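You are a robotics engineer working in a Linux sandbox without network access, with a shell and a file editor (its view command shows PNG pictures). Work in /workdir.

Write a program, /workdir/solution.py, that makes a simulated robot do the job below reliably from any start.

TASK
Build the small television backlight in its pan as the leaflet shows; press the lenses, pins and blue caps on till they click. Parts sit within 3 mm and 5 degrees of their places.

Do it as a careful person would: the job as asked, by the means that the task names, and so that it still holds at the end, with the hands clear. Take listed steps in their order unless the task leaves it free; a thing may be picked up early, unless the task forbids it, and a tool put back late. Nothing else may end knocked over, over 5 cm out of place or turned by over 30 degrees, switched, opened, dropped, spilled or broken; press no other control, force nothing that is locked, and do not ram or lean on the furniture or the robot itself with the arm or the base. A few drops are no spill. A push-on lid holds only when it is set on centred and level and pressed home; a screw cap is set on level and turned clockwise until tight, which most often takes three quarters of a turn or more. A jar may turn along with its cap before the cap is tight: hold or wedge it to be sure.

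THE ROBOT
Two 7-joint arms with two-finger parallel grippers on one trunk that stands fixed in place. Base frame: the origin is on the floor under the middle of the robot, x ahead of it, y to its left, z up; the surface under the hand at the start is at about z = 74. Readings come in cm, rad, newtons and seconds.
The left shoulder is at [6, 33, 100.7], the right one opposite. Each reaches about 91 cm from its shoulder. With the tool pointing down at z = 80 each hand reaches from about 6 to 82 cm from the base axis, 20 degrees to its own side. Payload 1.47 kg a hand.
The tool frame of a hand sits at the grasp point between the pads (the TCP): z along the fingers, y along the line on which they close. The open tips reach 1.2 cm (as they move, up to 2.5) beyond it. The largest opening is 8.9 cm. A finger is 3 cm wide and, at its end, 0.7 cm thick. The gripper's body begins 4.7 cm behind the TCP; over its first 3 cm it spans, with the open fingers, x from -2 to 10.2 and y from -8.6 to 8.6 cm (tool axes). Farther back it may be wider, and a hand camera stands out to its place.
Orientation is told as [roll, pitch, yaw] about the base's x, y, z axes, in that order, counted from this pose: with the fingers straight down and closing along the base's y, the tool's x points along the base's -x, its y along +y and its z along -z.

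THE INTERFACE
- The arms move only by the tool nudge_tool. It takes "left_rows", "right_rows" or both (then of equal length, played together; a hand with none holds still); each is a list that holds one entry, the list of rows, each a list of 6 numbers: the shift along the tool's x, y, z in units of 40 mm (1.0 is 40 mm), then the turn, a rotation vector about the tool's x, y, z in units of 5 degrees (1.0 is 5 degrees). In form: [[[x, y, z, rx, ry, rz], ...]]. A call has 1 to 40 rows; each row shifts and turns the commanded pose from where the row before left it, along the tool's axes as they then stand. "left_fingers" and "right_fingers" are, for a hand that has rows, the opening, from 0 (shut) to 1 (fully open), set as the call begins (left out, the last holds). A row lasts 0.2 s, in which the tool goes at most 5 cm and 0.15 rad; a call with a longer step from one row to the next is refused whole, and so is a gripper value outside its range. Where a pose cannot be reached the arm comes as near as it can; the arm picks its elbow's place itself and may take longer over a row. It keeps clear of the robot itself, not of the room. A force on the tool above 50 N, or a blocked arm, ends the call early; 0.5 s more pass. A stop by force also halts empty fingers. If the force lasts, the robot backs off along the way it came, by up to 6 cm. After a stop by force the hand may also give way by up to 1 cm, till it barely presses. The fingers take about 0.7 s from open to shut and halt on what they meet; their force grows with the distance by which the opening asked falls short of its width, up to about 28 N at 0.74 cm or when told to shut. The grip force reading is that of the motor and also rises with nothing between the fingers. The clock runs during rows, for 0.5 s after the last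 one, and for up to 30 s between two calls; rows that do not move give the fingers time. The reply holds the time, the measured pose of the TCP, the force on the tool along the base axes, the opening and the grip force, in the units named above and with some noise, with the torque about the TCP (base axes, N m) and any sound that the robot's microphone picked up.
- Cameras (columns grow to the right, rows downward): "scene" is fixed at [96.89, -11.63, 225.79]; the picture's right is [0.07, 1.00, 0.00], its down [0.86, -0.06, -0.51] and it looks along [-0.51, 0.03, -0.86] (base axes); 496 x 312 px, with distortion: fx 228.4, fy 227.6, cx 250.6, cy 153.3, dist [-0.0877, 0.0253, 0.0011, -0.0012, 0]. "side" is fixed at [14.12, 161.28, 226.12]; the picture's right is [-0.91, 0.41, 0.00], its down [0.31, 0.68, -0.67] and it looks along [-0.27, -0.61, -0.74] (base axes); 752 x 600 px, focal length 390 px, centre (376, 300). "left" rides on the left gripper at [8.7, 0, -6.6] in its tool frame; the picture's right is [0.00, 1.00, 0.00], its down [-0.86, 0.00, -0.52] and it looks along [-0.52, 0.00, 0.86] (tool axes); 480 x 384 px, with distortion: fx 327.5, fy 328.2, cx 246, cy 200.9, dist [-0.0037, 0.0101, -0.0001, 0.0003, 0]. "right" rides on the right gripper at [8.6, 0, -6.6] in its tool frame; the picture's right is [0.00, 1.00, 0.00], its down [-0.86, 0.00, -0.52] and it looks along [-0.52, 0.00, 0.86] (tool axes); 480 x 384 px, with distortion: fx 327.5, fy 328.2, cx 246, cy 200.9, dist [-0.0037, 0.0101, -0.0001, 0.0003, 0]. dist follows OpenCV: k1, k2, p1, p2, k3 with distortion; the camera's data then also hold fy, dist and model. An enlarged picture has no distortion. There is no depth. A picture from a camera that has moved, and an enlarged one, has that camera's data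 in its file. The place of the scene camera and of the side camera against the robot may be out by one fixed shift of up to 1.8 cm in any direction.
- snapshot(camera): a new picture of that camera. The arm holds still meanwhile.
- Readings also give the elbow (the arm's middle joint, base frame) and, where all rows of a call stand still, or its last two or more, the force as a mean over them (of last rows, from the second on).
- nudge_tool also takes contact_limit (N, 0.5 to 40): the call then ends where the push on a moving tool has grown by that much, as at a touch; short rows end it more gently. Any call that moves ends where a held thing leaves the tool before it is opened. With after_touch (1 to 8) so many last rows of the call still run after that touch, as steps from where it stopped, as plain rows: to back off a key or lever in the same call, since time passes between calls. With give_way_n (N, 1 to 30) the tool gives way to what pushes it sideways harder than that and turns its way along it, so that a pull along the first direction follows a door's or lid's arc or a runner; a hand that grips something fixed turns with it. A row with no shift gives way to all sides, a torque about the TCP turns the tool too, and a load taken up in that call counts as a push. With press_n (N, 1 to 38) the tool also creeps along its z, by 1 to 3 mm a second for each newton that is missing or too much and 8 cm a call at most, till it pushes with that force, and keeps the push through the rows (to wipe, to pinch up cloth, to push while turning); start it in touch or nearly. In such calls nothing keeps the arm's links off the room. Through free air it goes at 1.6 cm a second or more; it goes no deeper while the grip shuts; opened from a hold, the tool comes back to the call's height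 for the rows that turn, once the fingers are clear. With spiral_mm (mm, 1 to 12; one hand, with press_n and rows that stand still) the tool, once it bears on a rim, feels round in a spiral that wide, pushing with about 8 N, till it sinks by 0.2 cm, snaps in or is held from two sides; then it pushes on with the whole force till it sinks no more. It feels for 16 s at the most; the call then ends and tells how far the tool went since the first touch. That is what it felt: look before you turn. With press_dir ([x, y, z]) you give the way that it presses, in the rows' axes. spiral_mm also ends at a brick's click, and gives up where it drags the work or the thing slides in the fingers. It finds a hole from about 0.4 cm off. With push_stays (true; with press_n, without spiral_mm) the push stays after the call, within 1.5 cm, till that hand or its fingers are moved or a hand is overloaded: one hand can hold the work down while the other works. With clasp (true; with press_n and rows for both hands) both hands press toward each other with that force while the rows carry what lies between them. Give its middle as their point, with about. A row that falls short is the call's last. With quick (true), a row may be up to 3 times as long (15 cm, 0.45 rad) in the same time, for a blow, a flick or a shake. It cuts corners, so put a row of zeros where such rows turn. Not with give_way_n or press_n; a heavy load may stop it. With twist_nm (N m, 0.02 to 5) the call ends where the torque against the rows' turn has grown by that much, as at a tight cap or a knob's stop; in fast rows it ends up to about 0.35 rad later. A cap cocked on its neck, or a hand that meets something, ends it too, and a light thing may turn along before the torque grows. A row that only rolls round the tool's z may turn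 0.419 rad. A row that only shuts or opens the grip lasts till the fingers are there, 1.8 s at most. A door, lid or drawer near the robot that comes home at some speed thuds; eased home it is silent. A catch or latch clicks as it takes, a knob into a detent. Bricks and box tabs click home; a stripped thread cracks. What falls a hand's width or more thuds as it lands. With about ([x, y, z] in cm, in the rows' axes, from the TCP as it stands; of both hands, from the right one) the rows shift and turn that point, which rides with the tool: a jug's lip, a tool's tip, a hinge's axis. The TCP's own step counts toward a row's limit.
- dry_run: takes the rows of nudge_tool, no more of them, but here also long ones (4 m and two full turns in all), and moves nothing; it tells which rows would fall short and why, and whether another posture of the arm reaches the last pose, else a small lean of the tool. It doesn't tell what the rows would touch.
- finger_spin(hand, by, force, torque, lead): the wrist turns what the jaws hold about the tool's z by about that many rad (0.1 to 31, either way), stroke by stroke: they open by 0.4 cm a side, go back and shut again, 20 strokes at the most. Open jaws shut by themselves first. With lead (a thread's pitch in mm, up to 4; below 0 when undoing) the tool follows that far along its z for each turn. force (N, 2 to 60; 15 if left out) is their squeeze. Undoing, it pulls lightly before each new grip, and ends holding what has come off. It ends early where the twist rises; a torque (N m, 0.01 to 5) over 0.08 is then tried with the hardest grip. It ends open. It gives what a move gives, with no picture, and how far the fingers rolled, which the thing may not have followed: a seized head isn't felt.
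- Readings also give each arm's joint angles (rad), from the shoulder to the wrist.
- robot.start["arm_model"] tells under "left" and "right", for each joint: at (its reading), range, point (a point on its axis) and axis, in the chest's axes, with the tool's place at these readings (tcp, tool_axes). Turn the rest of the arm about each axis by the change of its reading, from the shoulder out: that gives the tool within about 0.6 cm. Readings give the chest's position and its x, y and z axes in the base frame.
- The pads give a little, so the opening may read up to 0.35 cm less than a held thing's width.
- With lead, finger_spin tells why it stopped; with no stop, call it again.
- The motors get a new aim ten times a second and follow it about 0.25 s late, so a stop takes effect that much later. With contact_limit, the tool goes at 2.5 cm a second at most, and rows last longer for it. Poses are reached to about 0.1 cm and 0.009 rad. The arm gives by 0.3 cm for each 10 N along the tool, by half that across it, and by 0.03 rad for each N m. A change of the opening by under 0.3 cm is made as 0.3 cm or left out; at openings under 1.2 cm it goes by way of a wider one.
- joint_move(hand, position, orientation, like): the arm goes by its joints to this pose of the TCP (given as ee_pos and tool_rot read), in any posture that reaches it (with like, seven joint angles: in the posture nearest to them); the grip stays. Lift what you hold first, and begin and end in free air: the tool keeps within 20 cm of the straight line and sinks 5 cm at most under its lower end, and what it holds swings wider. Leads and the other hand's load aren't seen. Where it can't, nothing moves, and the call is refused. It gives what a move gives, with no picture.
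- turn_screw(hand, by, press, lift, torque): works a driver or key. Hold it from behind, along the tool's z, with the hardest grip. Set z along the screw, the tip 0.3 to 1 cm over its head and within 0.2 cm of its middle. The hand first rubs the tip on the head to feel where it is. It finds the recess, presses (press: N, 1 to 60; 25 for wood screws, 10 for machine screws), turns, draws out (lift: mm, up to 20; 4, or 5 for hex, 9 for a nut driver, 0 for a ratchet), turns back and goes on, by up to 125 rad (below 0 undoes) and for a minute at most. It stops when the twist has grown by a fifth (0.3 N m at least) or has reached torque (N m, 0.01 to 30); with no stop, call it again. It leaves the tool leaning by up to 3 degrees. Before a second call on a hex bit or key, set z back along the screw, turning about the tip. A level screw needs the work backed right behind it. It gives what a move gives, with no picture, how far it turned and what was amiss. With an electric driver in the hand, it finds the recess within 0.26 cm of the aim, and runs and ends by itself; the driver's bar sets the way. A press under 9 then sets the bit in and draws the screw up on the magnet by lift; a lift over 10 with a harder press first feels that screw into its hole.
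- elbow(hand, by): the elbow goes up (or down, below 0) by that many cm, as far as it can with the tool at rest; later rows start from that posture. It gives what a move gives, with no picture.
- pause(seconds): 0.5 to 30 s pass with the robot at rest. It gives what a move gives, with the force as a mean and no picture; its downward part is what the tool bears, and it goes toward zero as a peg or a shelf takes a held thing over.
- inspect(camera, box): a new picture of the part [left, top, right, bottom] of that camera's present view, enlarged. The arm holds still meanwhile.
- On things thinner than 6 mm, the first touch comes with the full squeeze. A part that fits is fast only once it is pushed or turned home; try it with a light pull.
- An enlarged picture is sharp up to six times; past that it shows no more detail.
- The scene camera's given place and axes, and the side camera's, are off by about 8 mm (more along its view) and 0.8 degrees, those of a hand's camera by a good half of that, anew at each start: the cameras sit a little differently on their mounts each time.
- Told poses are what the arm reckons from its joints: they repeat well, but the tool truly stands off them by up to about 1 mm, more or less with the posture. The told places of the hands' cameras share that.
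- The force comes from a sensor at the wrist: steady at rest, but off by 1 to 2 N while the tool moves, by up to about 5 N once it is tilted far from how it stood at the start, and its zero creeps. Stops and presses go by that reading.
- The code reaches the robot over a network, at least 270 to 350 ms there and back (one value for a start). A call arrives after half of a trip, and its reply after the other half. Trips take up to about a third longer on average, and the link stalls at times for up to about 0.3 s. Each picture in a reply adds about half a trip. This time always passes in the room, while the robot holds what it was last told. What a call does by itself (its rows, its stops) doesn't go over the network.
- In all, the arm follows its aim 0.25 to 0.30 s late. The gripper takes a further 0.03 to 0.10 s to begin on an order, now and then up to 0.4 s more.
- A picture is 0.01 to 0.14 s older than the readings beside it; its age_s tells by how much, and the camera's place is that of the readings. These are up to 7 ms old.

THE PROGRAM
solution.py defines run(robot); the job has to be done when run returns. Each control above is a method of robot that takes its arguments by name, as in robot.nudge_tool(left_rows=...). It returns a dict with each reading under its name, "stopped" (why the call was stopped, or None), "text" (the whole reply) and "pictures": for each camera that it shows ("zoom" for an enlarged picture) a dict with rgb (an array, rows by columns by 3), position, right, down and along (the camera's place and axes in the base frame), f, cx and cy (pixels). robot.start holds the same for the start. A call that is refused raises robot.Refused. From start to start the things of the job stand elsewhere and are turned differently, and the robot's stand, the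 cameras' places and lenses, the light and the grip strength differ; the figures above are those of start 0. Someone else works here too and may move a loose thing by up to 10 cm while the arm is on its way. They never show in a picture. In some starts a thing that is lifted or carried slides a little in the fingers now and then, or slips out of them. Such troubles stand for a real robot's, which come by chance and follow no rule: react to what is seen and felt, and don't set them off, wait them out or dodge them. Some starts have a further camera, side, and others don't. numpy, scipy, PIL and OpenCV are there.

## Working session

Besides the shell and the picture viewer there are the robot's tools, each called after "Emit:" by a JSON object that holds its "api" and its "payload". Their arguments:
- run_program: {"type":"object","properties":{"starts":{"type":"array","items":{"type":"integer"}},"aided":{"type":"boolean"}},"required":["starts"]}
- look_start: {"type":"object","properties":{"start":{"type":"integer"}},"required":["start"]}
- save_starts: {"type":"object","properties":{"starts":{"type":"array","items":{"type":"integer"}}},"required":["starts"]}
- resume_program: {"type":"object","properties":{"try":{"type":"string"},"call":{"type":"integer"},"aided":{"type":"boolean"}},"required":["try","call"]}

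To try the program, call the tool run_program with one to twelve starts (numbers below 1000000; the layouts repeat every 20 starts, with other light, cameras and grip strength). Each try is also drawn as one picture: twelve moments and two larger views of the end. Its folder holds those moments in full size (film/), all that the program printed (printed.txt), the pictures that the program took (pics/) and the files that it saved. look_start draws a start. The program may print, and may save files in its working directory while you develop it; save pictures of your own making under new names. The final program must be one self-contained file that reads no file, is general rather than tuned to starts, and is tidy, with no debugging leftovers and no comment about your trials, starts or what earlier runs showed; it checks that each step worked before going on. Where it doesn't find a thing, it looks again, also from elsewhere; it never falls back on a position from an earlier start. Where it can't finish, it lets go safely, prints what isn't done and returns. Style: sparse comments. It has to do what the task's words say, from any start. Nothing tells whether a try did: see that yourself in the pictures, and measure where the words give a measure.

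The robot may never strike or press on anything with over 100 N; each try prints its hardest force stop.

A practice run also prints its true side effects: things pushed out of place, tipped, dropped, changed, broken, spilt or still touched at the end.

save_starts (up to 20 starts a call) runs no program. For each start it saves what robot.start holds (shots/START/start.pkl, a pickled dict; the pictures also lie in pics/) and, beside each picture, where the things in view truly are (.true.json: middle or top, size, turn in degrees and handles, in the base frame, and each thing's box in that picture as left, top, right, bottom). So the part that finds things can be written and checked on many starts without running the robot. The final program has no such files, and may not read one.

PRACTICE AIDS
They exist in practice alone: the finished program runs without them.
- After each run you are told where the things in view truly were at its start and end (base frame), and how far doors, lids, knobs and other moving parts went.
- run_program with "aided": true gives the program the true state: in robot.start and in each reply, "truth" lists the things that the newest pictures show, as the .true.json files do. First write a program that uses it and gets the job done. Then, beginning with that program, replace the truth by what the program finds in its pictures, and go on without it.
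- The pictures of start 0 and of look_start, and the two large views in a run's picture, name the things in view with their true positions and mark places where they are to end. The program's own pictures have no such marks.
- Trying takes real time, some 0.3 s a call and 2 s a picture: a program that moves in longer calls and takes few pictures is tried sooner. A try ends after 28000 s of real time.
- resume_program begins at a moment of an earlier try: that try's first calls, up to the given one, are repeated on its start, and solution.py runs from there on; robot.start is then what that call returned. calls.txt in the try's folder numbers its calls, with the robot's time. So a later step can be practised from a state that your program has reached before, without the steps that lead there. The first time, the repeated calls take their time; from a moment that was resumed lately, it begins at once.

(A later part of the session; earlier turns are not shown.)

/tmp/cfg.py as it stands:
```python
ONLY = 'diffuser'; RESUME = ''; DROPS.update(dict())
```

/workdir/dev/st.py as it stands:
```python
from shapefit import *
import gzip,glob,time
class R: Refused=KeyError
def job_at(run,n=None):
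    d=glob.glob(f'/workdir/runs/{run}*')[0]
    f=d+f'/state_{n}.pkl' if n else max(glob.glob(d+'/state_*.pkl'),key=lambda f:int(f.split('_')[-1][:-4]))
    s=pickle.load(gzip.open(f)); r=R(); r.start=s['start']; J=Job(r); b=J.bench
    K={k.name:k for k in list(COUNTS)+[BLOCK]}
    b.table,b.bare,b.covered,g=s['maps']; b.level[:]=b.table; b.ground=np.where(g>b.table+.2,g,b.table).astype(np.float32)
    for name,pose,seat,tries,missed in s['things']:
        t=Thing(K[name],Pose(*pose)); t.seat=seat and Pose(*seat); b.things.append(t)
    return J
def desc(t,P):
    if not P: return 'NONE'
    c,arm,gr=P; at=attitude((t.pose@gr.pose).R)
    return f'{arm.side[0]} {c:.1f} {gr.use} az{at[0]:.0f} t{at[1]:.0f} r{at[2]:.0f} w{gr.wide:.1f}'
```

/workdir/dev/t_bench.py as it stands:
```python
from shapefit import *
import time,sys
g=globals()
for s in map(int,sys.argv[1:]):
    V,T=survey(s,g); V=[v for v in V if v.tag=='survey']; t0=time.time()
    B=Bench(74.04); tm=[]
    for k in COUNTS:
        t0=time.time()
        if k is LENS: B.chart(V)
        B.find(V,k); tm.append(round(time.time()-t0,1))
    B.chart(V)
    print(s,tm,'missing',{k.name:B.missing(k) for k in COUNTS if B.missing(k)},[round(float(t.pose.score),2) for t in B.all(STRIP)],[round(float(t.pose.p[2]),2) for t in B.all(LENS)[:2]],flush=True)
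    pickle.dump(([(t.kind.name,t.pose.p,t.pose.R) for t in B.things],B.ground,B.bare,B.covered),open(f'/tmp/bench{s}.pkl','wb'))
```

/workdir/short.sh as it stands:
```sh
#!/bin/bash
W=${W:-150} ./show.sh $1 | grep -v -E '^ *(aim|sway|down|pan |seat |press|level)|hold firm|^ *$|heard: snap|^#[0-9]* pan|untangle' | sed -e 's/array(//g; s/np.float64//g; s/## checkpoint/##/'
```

Emit:
{"api": "run_program", "payload": {"starts": [127], "aided": true}}

```text
start 127: the program ran to its end; ended at 510 s after 259 calls; force stops 0; side effects: none; picture: runs/038_start127/film.png
truly, at the start (base frame, cm): small backlight pan middle [68.7, -27.8, 76.3], turned -89.0 degrees; short light strip middle [70.4, -10.3, 74.2], turned -63.0 degrees; short light strip middle [52.3, -39.1, 75.0], turned 3.0 degrees; short light strip middle [54.3, -55.2, 74.2], turned 10.0 degrees; small white reflector middle [88.1, 5.5, 74.9], turned -179.0 degrees; small diffuser middle [74.3, -57.7, 76.1], turned -97.0 degrees; black panel frame middle [55.5, -53.2, 74.4], turned -86.0 degrees; round lens middle [53.6, 9.5, 75.8], turned -90.0 degrees; round lens middle [53.6, 5.5, 75.8], turned -90.0 degrees; round lens middle [53.6, 1.5, 75.8], turned -90.0 degrees; round lens middle [58.6, 9.5, 75.8], turned -90.0 degrees; round lens middle [58.6, 5.5, 75.8], turned -90.0 degrees; round lens middle [58.6, 1.5, 75.8], turned -90.0 degrees; support pin middle [46.8, -14.4, 74.5], turned 65.0 degrees; support pin middle [70.3, 2.4, 74.5], turned 157.0 degrees; blue push cap middle [50.1, -8.2, 74.6], turned 134.0 degrees
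truly, at the end (base frame, cm): small backlight pan middle [68.7, -27.8, 76.3], turned -89.0 degrees; short light strip middle [70.4, -10.3, 74.2], turned -63.0 degrees; short light strip middle [52.3, -39.1, 75.0], turned 3.0 degrees; short light strip middle [54.3, -55.2, 74.2], turned 10.0 degrees; small white reflector middle [88.1, 5.5, 74.9], turned -179.0 degrees; small diffuser middle [57.5, 22.4, 74.1], turned 0.0 degrees; black panel frame middle [55.5, -53.2, 74.4], turned -86.0 degrees; round lens middle [53.6, 9.5, 75.8], turned -90.0 degrees; round lens middle [53.6, 5.5, 75.8], turned -90.0 degrees; round lens middle [53.6, 1.5, 75.8], turned -90.0 degrees; round lens middle [58.6, 9.5, 75.8], turned -90.0 degrees; round lens middle [58.6, 5.5, 75.8], turned -90.0 degrees; round lens middle [58.6, 1.5, 75.8], turned -90.0 degrees; support pin middle [70.3, 2.4, 74.5], turned 157.0 degrees; blue push cap middle [62.5, -4.2, 74.6], turned 91.0 degrees; blue push cap middle [55.0, -5.8, 75.4], turned -63.0 degrees
                                                                                                                                                                                                                                                                                                                                                                                                                                                                                                                                                                                                                                                                                                                                                                                                                                                                                                                                                                                                                                                                                                                                                                                                                                                                                                                                                                                                          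                                                                                                                                                                                                                                                                                                                                                                                                                                                                                                                                                                                                                                                                                                                                                                                                                                                                                                                                                                                                                                                                                               END {'strip': 3, 'lens': 6, 'reflector': 1, 'pin': 2, 'diffuser': 1, 'frame': 1, 'cap': 4}
```

```bash
cd /workdir && grep -E "TILT|Error|Trace|diffuser:" runs/038_start127/printed.txt | sed 's/np.float64//g'| cut -c1-200
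```

```text
TILT 3 0.25 [0.0, (0.0, (-0.2))]
TILT 0 0.25 [0.0, (0.0, (-0.1))]
TILT 0 0.5 [0.0, (0.0, (-0.1))]
TILT -3 0.3 [0.0, (0.0, (0.0))]
TILT 1.5 0.1 [0.0, (0.0, (-0.2))]
diffuser: the arm can't get there
diffuser: it slipped out of the fingers
diffuser: it slipped out of the fingers
diffuser: it slipped out of the fingers
diffuser: it slipped out of the fingers
diffuser: it slipped out of the fingers
diffuser: it slipped out of the fingers
diffuser: it slipped out of the fingers
diffuser: it slipped out of the fingers
diffuser: it slipped out of the fingers
```

```bash
cd /workdir && cat mk.sh build.sh && wc -l src/*.py && ls runs | tail -5
```

```text
#!/bin/bash
# mk.sh "only kinds" [resume state file] ["lens=2,pin=1,p=.4" injected drops] : dev build
cd /workdir; echo "ONLY = '$1'; RESUME = '$2'; DROPS.update(dict($3))" > /tmp/cfg.py; ./build.sh dev/p_dev.py /tmp/cfg.py ${@:4}
#!/bin/bash
# build.sh [extra files]: concatenates src/*.py (or only those below 40 when extras are given) into solution.py
cd /workdir
python3 - "$@" <<'PY'
import sys,glob
fs=sorted(glob.glob('src/*.py'))
out='\n\n\n'.join(open(f).read().strip('\n') for f in fs+sys.argv[1:])+'\n'
compile(out,'solution.py','exec'); open('solution.py','w').write(out); print(len(out.split('\n')),'lines')
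PY
   114 src/10_geometry.py
    60 src/20_view.py
   186 src/22_edges.py
   124 src/24_parts.py
    84 src/25_heights.py
   349 src/26_survey.py
   128 src/28_bench.py
   275 src/30_hand.py
   493 src/34_grasps.py
   128 src/40_moves.py
   164 src/42_measure.py
   427 src/44_job.py
  2532 total
037_start120
037_start125
037_start127
037_start131
038_start127
```

```bash
cd /workdir && cat src/44_job.py
```

```text
HOVER = 3.5
STEPS = (STRIP, LENS, REFLECTOR, PIN, DIFFUSER, FRAME, CAP)
TIME_LIMIT = 4000.0


class Job(Crew):
    def free_seats(self, kind):
        taken = [t.seat.p for t in self.bench.all(kind) if t.seat is not None]
        return [seat for seat in SEATS[kind][0] if all(norm(flat(seat.p - p)) > 1 for p in taken)]

    def plan(self, thing, seats, present=None, heights=None):
        return plan_pick(self.arms, heights or self.bench.heights(thing), thing, self.bench.pan.pose, seats, present)

    def precedence(self, thing):
        """Lowest for what lies in the pan, is surely there, lies on top or has given the least trouble."""
        away = distance(thing.pose, self.bench.pan.pose.p)
        merit = 0.5 * thing.pose.p[2] + 2.5 * (away < 9.5) if thing.kind is STRIP else 0.9 * thing.sure
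        return thing.tries - merit + 0.002 * away

    def install(self, kind):
        """Fits all the parts of a kind; returns whether they are in."""
        bench = self.bench
        for _ in range(8 + 5 * COUNTS[kind]):
            if not self.free_seats(kind) or max(arm.reply["time"] for arm in self.arms) > TIME_LIMIT:
                break
            if not bench.loose(kind) and not self.search(kind):
                break
            thing = min(bench.loose(kind), key=self.precedence)
            if thing.cramped:
                self.attempt(self.make_room, thing)
            self.attempt(self.fit_part, thing)
            self.checkpoint()  # DEV
        return not self.free_seats(kind)

    def attempt(self, step, thing):
        """Does a step with the thing; after a setback the hands are emptied and a lost part is looked for."""
        try:
            if thing in self.bench.things:
                step(thing)
        except self.troubles as setback:
            print(f"{thing.kind.name}: {setback}")
            isinstance(setback, Setback) or print(traceback.format_exc())  # DEV
            thing.tries += 1
            thing.cramped = isinstance(setback, Cramped)
            if isinstance(setback, Lost):
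                self.bench.forget(setback.thing)
                if setback.thing.sure:
                    self.search(setback.thing.kind)
            elif self.busy and self.busy.load:
                self.attempt(self.put_back, self.busy.load)
            elif not thing.measured and thing.tries >= 2 + 2 * thing.sure:
                self.bench.forget(thing)

    def fit_part(self, thing):
        """Takes the thing and fits it, or sets it down where it can be taken better."""
        kind, bench = thing.kind, self.bench
        arm = self.pick(thing, self.free_seats(kind))
        self.feel(arm)
        for again in range(4 * (arm.grasp.use != "turn")):
            choice = plan_seat(arm, bench.heights(thing), bench.pan.pose, kind, arm.hold, arm.width, self.free_seats(kind))
            if not choice:
                break
            target = self.sight(arm, *choice[1:])
            if self.push_home(arm, target):
                return self.leave(arm, choice[1] @ lying(0, 0, 0, choice[2]))
            if again and kind in (LENS, CAP) and arm.at(arm.hold.p)[2] < target.p[2] + 0.45:
                return self.tamp(arm, target, choice[1])
            arm.rise(2.0, 0.5)
            self.feel(arm)
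            if kind is FRAME:
                self.find_pan(arm)
        self.set_down(arm)

    def move_aside(self, thing, spared=()):
        arm = self.pick(thing, [])
        self.feel(arm)
        self.set_down(arm, spared)

    def make_room(self, thing):
        """Drags the thing out of its corner, or else moves away a loose part that is in the way."""
        bench, seats = self.bench, self.free_seats(thing.kind)
        thing.cramped = False
        if bench.pinning(thing) and thing.tries < 5:
            return self.move_aside(bench.pinning(thing), [thing])
        if self.plan(thing, seats):
            return
        pry = plan_pry(self.arms, bench.heights(thing), thing, bench.pan.pose)
        if pry:
            return self.pry(thing, *pry)
        drag = plan_drag(self.arms, bench.heights(thing), thing, bench, seats)
        frees = lambda drag: drag and drag[0] < 40
        others = [] if frees(drag) else [t for t in self.neighbours(thing) if self.plan(t, [])]
        for helps in (lambda heights: self.plan(thing, seats, heights=heights),
                      lambda heights: frees(plan_drag(self.arms, heights, thing, bench, seats))):
            for other in others[:3]:
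                if helps(bench.heights(thing, other)):
                    return self.move_aside(other, [thing])
        if drag:
            self.drag(thing, *drag[1:])

    def neighbours(self, thing):
        """The loose parts near the thing on which it doesn't rest, the nearest first."""
        bench, under = self.bench, thing.pose(thing.kind.underside)
        apart = lambda other: np.linalg.norm(other.pose(other.kind.underside) - thing.middle, axis=1).min()
        near = [t for kind in (STRIP, LENS, PIN, CAP, FRAME, REFLECTOR) for t in bench.loose(kind) if t is not thing and apart(t) < 8]
        rises = {t: Heights(bench.level, [t]).at(under) for t in near}
        bears = lambda t: np.mean((rises[t] > bench.table) & (np.abs(rises[t] - under[:, 2]) < 0.3)) > 0.02
        return sorted([t for t in near if not bears(t)], key=apart)

    def drag(self, thing, steps, arm, tool, width):
        print("   drag", thing.kind.name, arm.side, tool.p, attitude(tool.R), steps[-1](thing.middle), round(steps[-1].yaw))  # DEV
        self.travel(arm, tool.shifted(HOVER * UP), width)
        if not arm.lower(HOVER - 0.8, 0.5, 4.0):
            arm.settle(tool.shifted(0.8 * UP), vec(0, 0, 2.5)[None], 0.08)
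            arm.lower(*((1.05, 0.06, 1.5) if thing.kind.round else (1.4, 0.09, 2.0)))
        print("      on it", arm.at.p - tool.p, arm.force)  # DEV
        if thing.kind.round:
            arm.play([arm.goal.shifted(0.08 * arm.down)])
            arm.move(steps[-1] @ arm.goal, step=0.15, contact_limit=12.0)
        else:
            arm.press(4.0, 4)
            arm.press(4.0, 1, [step @ arm.goal for step in steps])
        arm.rise(HOVER, 0.7)
        thing.stops.append(thing.middle)
        thing.pose = steps[int(0.93 * len(steps))] @ thing.pose

    def pry(self, thing, arm, tool, width, way, steps):
        """Slides the strip up to the pan's wall, lifts its other end with one pad and lays that end across the bed."""
        print("   pry", arm.side, tool.p, attitude(tool.R), way, round(steps[-1].yaw))  # DEV
        ahead, above = unit(way), tool.shifted(0.8 * UP)
        self.travel(arm, tool.shifted(HOVER * UP), width)
        arm.lower(HOVER - 0.8, 0.5, 4.0)
        for slide in (True, False)[norm(way) < 0.15:]:
            arm.settle(above, vec(0, 0, 2.3)[None], 0.07)
            arm.lower(1.0, 0.07, 2.0)
            print("      on it", arm.at.p - tool.p, arm.force)  # DEV
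            if slide:
                arm.press(4.0, 4)
                arm.press(4.0, 1, arm.path(arm.goal, arm.goal.shifted(way + 0.15 * ahead), 0.15))
                arm.move(arm.goal.shifted(0.6 * UP), above, step=0.4)
        jammed = arm.goal.shifted(0.1 * arm.down + 0.55 * ahead)
        lifted = jammed.shifted(1.5 * UP + 0.3 * ahead)
        arm.move(jammed, lifted, step=0.15)
        self.true_strip()  # DEV
        arm.play([step @ lifted for step in steps])
        self.true_strip()  # DEV
        arm.move(arm.goal.shifted(-0.4 * UP - 0.9 * steps[-1].R @ ahead), step=0.2)
        arm.rise(HOVER)
        self.true_strip()  # DEV
        self.find_pan(arm)
        thing.pose = steps[-1] @ thing.pose.shifted(way)
        raise Lost(thing, "it has been prised up")

    def clear_rim(self):
        """Moves the caps that the diffuser and the frame would put out of reach."""
        bench = self.bench
        for _ in range(3):
            while bench.missing(CAP) > 0 and self.search(CAP):
                pass
            for cap in bench.loose(CAP):
                later = Heights(bench.ground, [t for t in bench.things if t is not cap and t.kind not in (DIFFUSER, FRAME)] + self.covers())
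                beyond = np.abs(bench.pan.pose.inv()(cap.middle)[:2]) - (11.3, 7.3)
                if beyond.max() < 2.5 or not self.plan(cap, [], heights=later):
                    self.attempt(self.move_aside, cap)

    def covers(self):
        return [Thing(kind, self.bench.pan.pose @ SEATS[kind][0][0]) for kind in (DIFFUSER, FRAME)]

    def examine(self, arm, thing, hover, width):
        """Looks at the thing on the way to the hover pose and from it, or from where nothing hides it."""
        kind, poses, heights = thing.kind, [hover], self.bench.heights()
        if not thing.views and (kind.round or kind is STRIP):
            aside = unit(flat(hover.R[:, 1])) * np.sign(hover.R[:, 1] @ (arm.shoulder - hover.p))
            back = 0.12 * max(attitude(hover.R)[1] - 20, 0) * unit(flat(hover.R[:, 0]))
            poses.insert(0, hover.shifted(5.5 * aside + 2 * UP - back))
        others = self.bench.heights(thing)
        for pose in open_views(arm, others, thing, poses) if kind.round else poses:
            self.travel(arm, pose.shifted(max(0.0, 0.8 - arm.clearance(heights, pose, width, width)) * UP), width)
            margin = 1.3 if thing.measured or thing.lost_at is None else 2.0
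            thing.views = thing.views[-2:] + [arm.picture(thing.pose(kind.hull), margin)]
        found = remeasure(thing, others, 0.1 * (self.bench.failures(kind, thing.middle) == 1))
        if found is None:
            raise Lost(thing, "it isn't where it was seen")
        thing.pose, thing.measured = found, True

    def approach(self, thing, seats):
        """Looks closely at the thing till it is clear how to take it; returns the arm and the grasp."""
        plan, thing.views = self.plan(thing, seats), []
        for _ in range(4):
            if plan:
                arm, tool, width = plan[1], thing.pose @ plan[2].pose, plan[2].wide
            else:
                arm, width = self.nearest(thing.middle), 4.0
                tool = by_corner(thing.middle + 2 * UP, aim(arm.bearing(thing.middle), 42), 42, width)
            self.examine(arm, thing, tool.shifted(HOVER * UP), width)
            plan = self.plan(thing, seats, (arm, tool))
            if not plan or self.bench.pinning(thing) and thing.tries < 4:
                raise Cramped("there is no room for the fingers")
            step = tool.inv() @ thing.pose @ plan[2].pose
            if plan[1] is arm and norm(step.p) < 3.2 and norm(rotvec_of(step.R)) < 0.45:
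                break
        print("   pick", thing.kind.name, plan[1].side, plan[2].use, round(plan[0], 1), (thing.pose @ plan[2].pose).p.round(1), attitude((thing.pose @ plan[2].pose).R).round())  # DEV
        return plan[1:]

    def pick(self, thing, seats):
        """Takes the thing; returns the arm that has it."""
        arm, grasp = self.approach(thing, seats)
        tool, tips = thing.pose @ grasp.pose, vec(0, 0, 2.5)
        thing.missed.append(tool)
        self.travel(arm, tool.shifted(HOVER * UP), grasp.wide)
        short = lambda: arm.at(tips)[2] - tool(tips)[2]
        touched = arm.lower(HOVER - 0.7, 0.5, 4.0)
        if not touched:
            arm.settle(tool.shifted(0.7 * UP), tips[None], 0.12)
            touched = arm.lower(short() + 0.15 * grasp.thin, 0.09, 2.0)
            if not touched and short() > 0.06:
                touched = arm.lower(short(), 0.06, 2.0)
            if grasp.thin and touched:
                arm.play([arm.goal.shifted(0.25 * arm.down)])
        if short() < grasp.give + 0.25:
            for width in [1.25] * (thing.kind is PIN and grasp.width < 1) + [grasp.width - 0.1] * (touched or thing.kind is PIN) + [0]:
                arm.grip(width)
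        print("      short %.2f %s width %.2f" % (short(), touched, arm.width), arm.force)  # DEV
        if thing.kind is STRIP and not arm.asked and 0.08 < arm.width < 0.5:
            thing.pose, grasp.width, grasp.use = stood_up(thing.pose, arm.at), arm.width, "shift"
        if abs(arm.width - grasp.width) > 0.45 + 0.5 * (grasp.use == "shift") * (arm.width > grasp.width) or arm.asked:
            arm.grip(max(grasp.wide, arm.width + 0.4))
            arm.rise(HOVER)
            if thing.pose.score < 0.62 and thing.kind.round and len(thing.missed) > 1:
                thing.measured = False
                raise Lost(thing, "the fingers don't find it")
            raise Setback("the fingers didn't close on it")
        arm.take(thing, grasp)
        if thing.kind is STRIP:
            self.draw_out(arm)
        arm.rise(2.0, 0.5)
        return arm

    def draw_out(self, arm):
        """Draws the gripped strip out from under whatever lies on it."""
        heights = self.bench.heights(arm.load)
        gap = lambda shift: arm.clearance(heights, arm.at.shifted(shift), arm.width, arm.width)
        for way in ways_out(heights, arm.load)[1]:
            if min(gap(way / 2), gap(way)) > min(gap(0), 0) - 0.1:
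                print("      draw out", way)  # DEV
                return arm.move(arm.goal.shifted(0.3 * UP), arm.goal.shifted(way + 0.3 * UP), step=0.4, contact_limit=10.0)

    def feel(self, arm, points=()):
        """Looks at how the load sits in the fingers; returns the view, which also shows the points."""
        arm.check_load()
        kind = arm.load.kind
        view = arm.picture(np.vstack([(arm.at @ arm.hold)(kind.hull), *points]), 0.9)
        arm.hold = measure_hold(view, kind, arm.hold)
        return view

    def sight(self, arm, seat, yaw):
        """Looks at the held part beside its seat; returns the pose in which it is to end."""
        kind, bench = arm.load.kind, self.bench
        for second in (False, True):
            target = bench.pan.pose @ seat @ lying(0, 0, 0, yaw)
            self.travel(arm, lookout(arm, bench.heights(arm.load), target))
            close = self.feel(arm, [target(kind.hull)])
            view = arm.picture() if kind.round or kind is STRIP else close
            for v in (view, close):
                shroud(v, kind, arm.at @ arm.hold)
            pan = measure_pan([view], bench, 0.0 if kind is FRAME else 1.0)
            print("      pan %.2f" % pan.score, pan.p - bench.pan.pose.p, round(pan.yaw - bench.pan.pose.yaw, 2), round(angle(pan.axis, UP), 2))  # DEV
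            near = norm(pan.p - bench.pan.pose.p) < 0.4
            if pan.score > (0.4 if second else 0.6 if near else 0.7):
                bench.move_pan(pan)
                break
            if not second:
                self.find_pan(arm)
        target = measure_seat(close, bench, kind, bench.pan.pose @ seat) @ lying(0, 0, 0, yaw)
        bench.move_pan(lying(*bench.pan.pose.p[:2], bench.table, bench.pan.pose.yaw))
        now = arm.goal.R @ arm.hold.R
        return Pose(target.p, upright(now[:, 2]).T @ now if kind.round else rot_z(target.yaw))

    def find_pan(self, arm):
        bench = self.bench
        built = Kind(PAN.name, landmarks(bench), [PAN.hull], RIM)
        views = []
        for distance, aside in ((28, 0), (34, 7)):
            self.cross(arm, arm.facing(bench.pan.pose.p + aside * EY, 0, 28, distance, -8))
            views.append(arm.picture())
            if arm.load:
                shroud(views[-1], arm.load.kind, arm.at @ arm.hold)
        others = [t.pose.p for t in bench.things if t.kind in (BOARD, REST, BLOCK)]
        for pose in find_large(views, built, bench.table, others):
            print("      pan found %.2f" % pose.score, pose.p - bench.pan.pose.p, pose.yaw)  # DEV
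            if pose.score > 0.62 and norm(pose.p - bench.pan.pose.p) < 12:
                bench.move_pan(lying(*pose.p[:2], bench.table, bench.pan.pose.yaw + wrap(pose.yaw - bench.pan.pose.yaw, 180)))

    def push_home(self, arm, target):
        """Lowers the held part onto its seat; returns whether it got there."""
        kind = arm.load.kind
        entry, drop = SEATS[kind][1:3]
        above = target.shifted((entry + 0.3) * UP) @ arm.hold.inv()
        arm.move(above.shifted((1.9 if kind is STRIP else 1.0) * UP), above, step=1.0)
        arm.settle(above, arm.hold(kind.hull), 0.06 if kind.round else 0.09)
        arm.check_load()
        print("      aim", attitude(above.R).round(), arm.at(arm.hold.p) - above(arm.hold.p), np.degrees(rotvec_of(arm.at.R @ above.R.T)))  # DEV
        height = lambda: arm.at(arm.hold.p)[2] - target.p[2]
        arm.clicked = False
        if kind.round:
            arm.lower(height() + 0.2, 0.1, 3.0)
            print("      down", round(height(), 2))  # DEV
            for astray in (height() > {LENS: 0.45, PIN: 0.38, CAP: 0.75}[kind], True):
                if not arm.clicked:
                    if astray:
                        arm.circle(0.22)
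                        print("      circled", round(height(), 2))  # DEV
                    arm.click()
                    print("      press", arm.clicked, arm.at(arm.hold.p) - target.p)  # DEV
            return arm.clicked
        if kind is not REFLECTOR:
            arm.lower(0.85, 0.04, 5.0, 0.1)
            print("      sway", round(height(), 2), arm.force)  # DEV
        arm.lower(height() + 0.2, 0.12, 4.0)
        print("      down", round(height(), 2), arm.force)  # DEV
        if kind is STRIP and height() > drop + 0.2:
            arm.circle(0.22)
            arm.lower(height() + 0.2, 0.12, 4.0)
            print("      circled", round(height(), 2), arm.force)  # DEV
        return height() < max(drop + 0.2, entry / 2)

    def tamp(self, arm, target, seat):
        """Lets go of a part that is on its seat, and presses it home from above with the shut fingertips."""
        thing = arm.load
        arm.release(SEATS[thing.kind][3])
        arm.rise(HOVER, 0.7)
        thing.pose = target
        az, tilt, _ = attitude(arm.goal.R)
        tool = by_corner(target.p + rot_z(az) @ vec(-0.15, 0, thing.kind.hull[:, 2].max()), aim(az, max(tilt, 8)), 8, 0.0)
        arm.move(tool.shifted(2.0 * UP), step=1.0, width=0)
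        arm.move(tool.shifted(0.9 * UP), step=0.5)
        arm.settle(tool.shifted(0.9 * UP), vec(0, 0, 2.5)[None], 0.1)
        arm.lower(1.2, 0.1, 3.0)
        arm.click()
        print("      tamp", arm.clicked, arm.at.p - tool.p)  # DEV
        arm.rise(HOVER, 0.7)
        if not arm.clicked:
            raise Setback("it doesn't click")
        thing.seat = seat

    def leave(self, arm, seat):
        """Lets the part go; those that don't click are checked from above, together with their like."""
        thing, bench = arm.load, self.bench
        arm.release(SEATS[thing.kind][3])
        arm.rise(HOVER)
        thing.pose = bench.pan.pose @ seat
        if not thing.kind.round:
            self.cross(arm, arm.facing(bench.pan.pose.p, 0, 28, 26, -3))
            view = arm.picture(bench.pan.pose(PAN.hull), 3.5 - 2.5 * (thing.kind is STRIP))
            for other in [thing] + [t for t in bench.all(thing.kind) if t.seat is not None]:
                self.confirm(view, other, other.seat or seat)
        thing.seat = seat

    def confirm(self, view, thing, seat):
        kind, bench, thing.seat = thing.kind, self.bench, None
        found = fit([view], kind.shape, thing.pose, (0.3, 0.3, 0.1, 1, 1, 1.5), (0.8, 0.4, 0.2, 0.1))
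        least = (1.0, 0.6, 0.35)[lit([view], found)] if kind is STRIP else 0.74
        print("      lit", lit([view], found))  # DEV
        rest = copy.deepcopy(view)
        shroud(rest, kind, found)
        pan = measure_pan([rest], bench)
        pan = pan if pan.score > 0.6 and kind in (STRIP, REFLECTOR) else bench.pan.pose
        misses = (pan.inv() @ found)(kind.hull[::2]) - seat(kind.hull[::2])
        print("      seated %.2f pan %.2f" % (found.score, getattr(pan, "score", 0)), misses.round(2).tolist())  # DEV
        if found.score < least:
            raise Lost(thing, "it isn't in its place")
        if np.abs(misses[:, :2]).max() > (0.3 if kind is STRIP else 0.45) or misses[:, 2].max() > 0.65:
            thing.pose = found
            raise Setback("it doesn't sit right")
        if kind in (DIFFUSER, FRAME):
            bench.move_pan(lying(*found.p[:2], bench.table, found.yaw - seat.yaw))
        thing.seat = seat

    def set_down(self, arm, spared=()):
        bench = self.bench
        tool = plan_rest(self.arms, arm, bench, self.free_seats(arm.load.kind), [*spared, *self.covers()])
        print("   set down", tool.p, attitude(tool.R), angle((tool @ arm.hold).axis, UP))  # DEV
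        self.travel(arm, tool.shifted(2.0 * UP))
        arm.load.missed = []
        arm.load.stops.append((tool @ arm.hold).p)
        self.let_go(arm, 2.0)

    def put_back(self, thing):
        arm = self.busy
        back = self.cross(arm, arm.origin.shifted(2.0 * UP), margin=3.0)
        self.let_go(arm, 2.0 if back else arm.at.p[2] - self.bench.table)

    def let_go(self, arm, depth):
        """Lowers the load till it rests, and leaves it there."""
        arm.lower(depth - 0.5, 0.4, 4.0) or arm.lower(1.0, 0.06, 1.5)
        arm.load.pose = fallen(arm.load.kind, arm.at @ arm.hold)
        slant = abs(arm.at.R[2, 1])
        if slant > 0.35:
            arm.rise(0.7 * slant)
        arm.release(1.0 + 0.6 * (slant > 0.35))
        arm.rise(HOVER, 0.7)

    def build(self):
        """Does the steps in their order, as far as they work."""
        self.survey()
        for kind in STEPS if self.bench.all(PAN) else ():
            if kind is DIFFUSER:
                self.clear_rim()
            if not self.install(kind):
                break

    def finish(self):
        """Empties the hands and takes them clear of the work."""
        if self.busy and self.busy.load:
            self.attempt(self.put_back, self.busy.load)
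        self.park()


def run(robot):
    job = Job(robot)
    for stage in (job.build, job.finish):
        try:
            stage()
        except job.troubles as trouble:
            print(f"stopped: {trouble}")
    undone = [f"{len(job.free_seats(kind))} x {kind.name}" for kind in STEPS if job.free_seats(kind)]
    print("Not fitted: " + ", ".join(undone) if undone else "The backlight is built.")
```

```bash
cd /workdir && ./mk.sh "" && cat dev/p_dev.py && cd dev && (OMP_NUM_THREADS=1 nohup sh -c 'for k in lens pin cap; do python3 t_search.py $k; done' > /tmp/t_search.log 2>&1 &) ; cd /workdir/dev && (OMP_NUM_THREADS=1 nohup python3 t_bench.py $(seq 20 39) > /tmp/t_bench.log 2>&1 &); sleep 20; cat /tmp/t_search.log /tmp/t_bench.log | head -30
```

```text
2735 lines
import pickle, os, time, traceback
np.set_printoptions(precision=2, suppress=True, linewidth=200)
PATIENCE, MINUTES = 10, 70
KINDS = {k.name: k for k in list(COUNTS) + [BLOCK]}


class Proxy:
    def __init__(self, robot):
        self._r, self.n, self.start, self.Refused, self.k, self.cams = robot, 0, robot.start, robot.Refused, 0, []

    def __getattr__(self, name):
        def call(**kw):
            self.n += 1
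            self.t0 = self.__dict__.get("t0", time.time())
            if time.time() - self.t0 > 60 * MINUTES or self.n > self.__dict__.get("n0", 0) + 1700:
                raise SystemError("dev time cap")
            r = getattr(self._r, name)(**kw)
            if name in ("snapshot", "inspect"):
                self.k += 1
                self.truth = r.get("truth")
                print(f"         (pic {self.k} call {self.n})")
            else:
                more = [l for l in r["text"].splitlines() if not l.startswith(("left_", "right_", "chest ", "time:", "stops so far")) and "joints allow" not in l and "changed by as much" not in l and l.strip()]
                if more:
                    print(f"         ({name} {self.n}: {more})"[:400])
            return r
        return call


P2 = lambda p: None if p is None else (p.p, p.R)
Q2 = lambda t: None if t is None else Pose(*t)


def checkpoint(self):
    b = self.bench
    if any(a.load for a in self.arms):
        return
    state = dict(n=self.robot.n, things=[(t.kind.name, P2(t.pose), P2(t.seat), t.tries, [P2(m) for m in t.missed]) for t in b.things],
                 maps=(b.table, b.bare, b.covered, b.ground.astype(np.float16)), busy=self.busy and self.busy.side, start=self.start0,
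                 arms=[(P2(a.fix), P2(a.goal), P2(a.at), a.width, a.asked, a.joints) for a in self.arms])
    import gzip
    pickle.dump(state, gzip.open(f"state_{self.robot.n}.pkl", "wb", 1))
    self.idle = getattr(self, "idle", 0) + 1 if getattr(self, "done", -1) == sum(t.seat is not None for t in b.things) else 0
    self.done = sum(t.seat is not None for t in b.things)
    if self.idle >= PATIENCE:
        raise SystemError("dev abort")
    print(f"## checkpoint {self.robot.n} t {max(a.reply.get('time', 0) for a in self.arms):.0f} done {self.done}")


Job.checkpoint = checkpoint
_picture = Arm.picture


def picture(self, *a, **k):
    v = _picture(self, *a, **k)
    v.k = self.robot.k
    self.robot.cams.append((self.robot.k, self.side, P2(v.pose), P2(v.tool), v.f, v.c, v.dist, self.width))
    pickle.dump(self.robot.cams, open("cams.pkl", "wb"))
    return v


Arm.picture = picture
_remeasure, MEASURED, JOB = remeasure, [], []
NAMES = dict(lens="round lens", pin="support pin", cap="blue push cap", strip="strip")


def true_near(kind, p):
    truth = [t for t in JOB[0].robot.__dict__.get("truth") or [] if NAMES.get(kind.name, kind.name) in t["name"] and "centre" in t]
    t = min(truth, key=lambda t: norm(np.array(t["centre"]) - p), default=None)
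    return t and (t["centre"], t.get("tilt"), t.get("yaw"))


def remeasure(thing, heights, *more):
    found, t = _remeasure(thing, heights, *more), true_near(thing.kind, thing.middle)
    MEASURED.append((thing.kind.name, [v.k for v in thing.views], P2(thing.pose), P2(found), t,
                     [(o.kind.name, P2(o.pose)) for o in JOB[0].bench.things if o is not thing]))
    pickle.dump(MEASURED, open("measured.pkl", "wb"))
    if t and (found is None or norm(found(thing.kind.middle) - t[0]) > 0.25 or abs(angle(found.axis, UP) - t[1]) > 12):
        print("      TRUE", t)
    return found


_search = Crew.search


def search(self, kind):
    about = self.bench.last_seen.get(kind)
    ok = _search(self, kind)
    if ok and self.robot.__dict__.get("truth"):
        t = self.bench.all(kind)[-1]
        true = true_near(kind, t.middle)
        if not true or norm(t.middle - true[0]) > 0.7:
            print("      TRUE?", true, about is not None and true_near(kind, about))
    return ok


Crew.search = search
_play, DROPS = Arm.play, {}


def play(self, poses, width=None, rest=0, **options):
    poses = list(poses)
    rng = DROPS.setdefault("rng", np.random.default_rng(int(1e4 * abs(self.shoulder.sum() + self.mount.p.sum())) + self.robot.n))
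    if self.load and len(poses) > 5 and not options and DROPS.get(self.load.kind.name, 0) > 0 and rng.random() < DROPS.get("p", 0.4):
        DROPS[self.load.kind.name] -= 1
        _play(self, poses[:rng.integers(len(poses) // 2, len(poses) + 1)])
        print("   DEV DROP at", self.at(self.hold.p))
        _play(self, [], width=self.width + 1.2, rest=3)
        _play(self, [], width=0, rest=3)
        self.dropped = True
        return False
    return _play(self, poses, width, rest, **options)


Arm.play = play


def restore(robot, path):
    import gzip
    s = pickle.load(gzip.open(path, "rb"))
    robot.start, robot.n, robot.n0 = s["start"], s["n"], s["n"]
    job = Job(robot)
    b = job.bench
    b.table, b.bare, b.covered, ground = s["maps"]
    b.level[:] = b.table
    b.ground = np.where(ground > b.table + 0.2, ground, b.table).astype(np.float32)
    for name, pose, seat, tries, missed in s["things"]:
        t = Thing(KINDS[name], Q2(pose))
        t.seat, t.tries, t.missed = Q2(seat), tries, [Q2(m) for m in missed]
        b.things.append(t)
    for a, (fix, goal, at, a.width, a.asked, a.joints) in zip(job.arms, s["arms"]):
        a.fix, a.goal, a.at, a.calibrated = Q2(fix), Q2(goal), Q2(at), True
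        if a.side == s["busy"]:
            job.busy = a
    job.start0 = s["start"]
    return job


def run(robot):
    robot = Proxy(robot)
    if RESUME:
        job = restore(robot, RESUME)
        JOB.append(job)
    else:
        job = Job(robot)
        JOB.append(job)
        job.start0 = {k: v for k, v in robot.start.items() if k != "truth"}
        job.start0["pictures"] = {k: robot.start["pictures"][k] for k in ("left", "right")}
        job.survey()
        print([(t.kind.name, t.pose.p.round(1).tolist()) for t in job.bench.things if t.kind in (STRIP, PIN, CAP)], {k.name: job.bench.missing(k) for k in COUNTS if job.bench.missing(k)})
        job.checkpoint()
    try:
        for kind in STEPS:
            if kind.name in ONLY or not ONLY:
                if kind is DIFFUSER and job.free_seats(kind):
                    job.clear_rim()
                if not job.install(kind):
                    break
        job.finish()
    except SystemError as e:
        print(e)
    except Exception:
        print(traceback.format_exc())
    print("\n" * 3 + " " * 2600 + "END", {k.name: len(job.free_seats(k)) for k in STEPS if job.free_seats(k)})


def true_strip(self):
    if not PEEK:
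        return
    self.robot.snapshot(camera=self.busy.side)
    pan = self.bench.pan.pose
    print("      PEEK", self.busy.force, [(t["name"][:12], t["centre"], t.get("tilt"), t.get("yaw")) for t in self.robot.truth or [] if "centre" in t and norm(vec(*t["centre"]) - pan.p) < 11 and ("light strip" in t["name"] or "pan" in t["name"])])


Job.true_strip, PEEK = true_strip, False
```

Emit:
{"api": "run_program", "payload": {"starts": [140,142,143,147,148,151,154,156], "aided": true}}

```text
start 140: the program ran to its end; ended at 1171 s after 602 calls; force stops 0; side effects: none; picture: runs/039_start140/film.png
truly, at the start (base frame, cm): small backlight pan middle [70.3, -17.2, 76.3], turned -91.0 degrees; short light strip middle [48.6, -25.0, 75.7], turned 49.0 degrees; short light strip middle [47.3, -43.3, 74.8], turned 4.0 degrees; short light strip middle [74.6, 8.6, 74.3], turned 54.0 degrees; small white reflector middle [73.3, 12.9, 74.9], turned -82.0 degrees; small diffuser middle [74.6, -45.0, 76.1], turned -91.0 degrees; black panel frame middle [55.2, -44.0, 74.4], turned -93.0 degrees; round lens middle [53.6, 19.5, 75.8], turned -90.0 degrees; round lens middle [53.6, 15.5, 75.8], turned -90.0 degrees; round lens middle [53.6, 11.5, 75.8], turned -90.0 degrees; round lens middle [58.6, 19.5, 75.8], turned -90.0 degrees; round lens middle [58.6, 15.5, 75.8], turned -90.0 degrees; round lens middle [58.6, 11.5, 75.8], turned -90.0 degrees; support pin middle [76.8, -1.2, 74.5], turned -139.0 degrees; support pin middle [69.2, -1.2, 74.5], turned 14.0 degrees; blue push cap middle [52.4, -5.8, 74.6], turned -142.0 degrees
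truly, at the end (base frame, cm): small backlight pan middle [70.3, -17.5, 76.3], turned -92.0 degrees; short light strip middle [70.5, -11.1, 74.9], turned 88.0 degrees; short light strip middle [70.1, -23.9, 74.9], turned -92.0 degrees; short light strip middle [70.3, -17.4, 74.9], turned 88.0 degrees; small white reflector middle [70.3, -17.5, 75.7], turned -93.0 degrees; small diffuser middle [70.3, -17.5, 76.9], turned 88.0 degrees; black panel frame middle [70.3, -17.4, 77.4], turned 88.0 degrees; blue push cap middle [76.5, -28.3, 78.5], turned -77.0 degrees; blue push cap middle [77.3, -7.1, 78.5], turned 164.0 degrees; silver tuner middle [56.6, -68.1, 74.8], turned -90.0 degrees; white tray middle [64.6, 52.5, 75.2], turned -90.0 degrees; black loudspeaker middle [65.6, -67.5, 74.9], turned -92.0 degrees; orange lens pack middle [74.6, -67.5, 75.0], turned -95.0 degrees; plate rest middle [74.6, -45.0, 75.0], turned -91.0 degrees; white spares box inner wall middle [67.1, -78.7, 74.1], turned to 0.0 degrees (shut 90.0, open 0.0); white spares box right front ear middle [56.0, -84.1, 74.1], turned to -0.0 degrees (shut 90.0, open 0.0)
truly, parts that move: white spares box inner wall turns from 90 (shut) to 0 (open) degrees: 0 at the start, 0 to 0 on the way, 0 at the end; white spares box front wall turns from 90 (shut) to 0 (open) degrees: -0 at the start, -0 to -0 on the way, -0 at the end; white spares box left front ear turns from 90 (shut) to 0 (open) degrees: -0 at the start, -0 to -0 on the way, -0 at the end; white spares box right front ear turns from 90 (shut) to 0 (open) degrees: -0 at the start, -0 to -0 on the way, -0 at the end
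                                                                                                                                                                                                                                                                                                                                                                                                                                                                                                                                                                                                                                                                                                                                                                                                                                                                                                                                                                                                                                                                                                                                                                                                                                                                                                                                                                                                                                                                                                                                                                                                                                                                                                                                                                                                                                                                                                                                                                                                                                                                                                                                                                                                                                                                                                                                                                                                                                                                                                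                                                                                             END {}

start 142: the program ran to its end; ended at 2299 s after 1034 calls; force stops 0; side effects: none; picture: runs/039_start142/film.png
truly, at the start (base frame, cm): small backlight pan middle [70.1, -6.0, 76.3], turned -90.0 degrees; short light strip middle [54.2, -15.1, 75.0], turned 32.0 degrees; short light strip middle [80.0, -9.1, 74.2], turned -176.0 degrees; short light strip middle [53.3, -35.3, 74.8], turned 91.0 degrees; small white reflector middle [76.6, 32.4, 74.9], turned 87.0 degrees; small diffuser middle [77.9, -37.3, 76.1], turned -83.0 degrees; black panel frame middle [56.5, -36.4, 74.4], turned -93.0 degrees; round lens middle [53.6, 29.5, 75.8], turned -90.0 degrees; round lens middle [53.6, 25.5, 75.8], turned -90.0 degrees; round lens middle [53.6, 21.5, 75.8], turned -90.0 degrees; round lens middle [58.6, 29.5, 75.8], turned -90.0 degrees; round lens middle [58.6, 25.5, 75.8], turned -90.0 degrees; round lens middle [58.6, 21.5, 75.8], turned -90.0 degrees; support pin middle [47.0, 1.2, 74.5], turned 104.0 degrees; blue push cap middle [78.4, 10.2, 74.6], turned -131.0 degrees; blue push cap middle [48.6, 18.2, 74.6], turned 135.0 degrees
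truly, at the end (base frame, cm): small backlight pan middle [69.9, -5.9, 76.3], turned -90.0 degrees; short light strip middle [69.9, 0.5, 74.9], turned 90.0 degrees; short light strip middle [69.9, -6.0, 74.9], turned 90.0 degrees; short light strip middle [69.9, -12.4, 74.9], turned 90.0 degrees; small white reflector middle [69.7, -5.9, 75.7], turned 90.0 degrees; small diffuser middle [77.9, -37.3, 76.1], turned -83.0 degrees; black panel frame middle [56.5, -36.4, 74.4], turned -93.0 degrees; round lens middle [72.6, -12.4, 75.3], turned -81.0 degrees; round lens middle [72.6, -6.0, 75.3], turned -156.0 degrees; round lens middle [72.6, 0.5, 75.3], turned -142.0 degrees; round lens middle [67.2, -6.0, 75.3], turned -118.0 degrees; support pin middle [77.8, 0.2, 74.5], turned 151.0 degrees; support pin middle [69.9, -9.1, 75.6], turned -178.0 degrees; blue push cap middle [78.4, 10.2, 74.6], turned -131.0 degrees; blue push cap middle [71.8, 14.1, 74.6], turned -72.0 degrees; blue push cap middle [85.6, 14.8, 74.6], turned 61.0 degrees
truly, parts that move: white spares box right front ear turns from 90 (shut) to 0 (open) degrees: -0 at the start, -0 to -0 on the way, -0 at the end; white spares box inner wall turns from 90 (shut) to 0 (open) degrees: 0 at the start, 0 to 0 on the way, 0 at the end; white spares box wall top turns from 90 (shut) to 0 (open) degrees: -0 at the start, -0 to -0 on the way, -0 at the end; white spares box front wall turns from 90 (shut) to 0 (open) degrees: -0 at the start, -0 to -0 on the way, -0 at the end; white spares box right side turns from 90 (shut) to 0 (open) degrees: 0 at the start, 0 to 0 on the way, 0 at the end
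                                                                                                                                                                                                                                                                                                                                                                                                                                                                                                                                                                                                                                                                                                                                                                                                                                                                                                                                                                                                                                                                                                                                                                                                                                                                                                                                                                                                                                                                                                                                                                                                                                                                                                                                                                                                                                                                                                                                                                                                                                                                                                                                                                                                                                                                                                                                                                                                                                                                                                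                                                END {'pin': 1, 'diffuser': 1, 'frame': 1, 'cap': 4}

start 143: the program ran to its end; ended at 1328 s after 650 calls; force stops 0; side effects: none; picture: runs/039_start143/film.png
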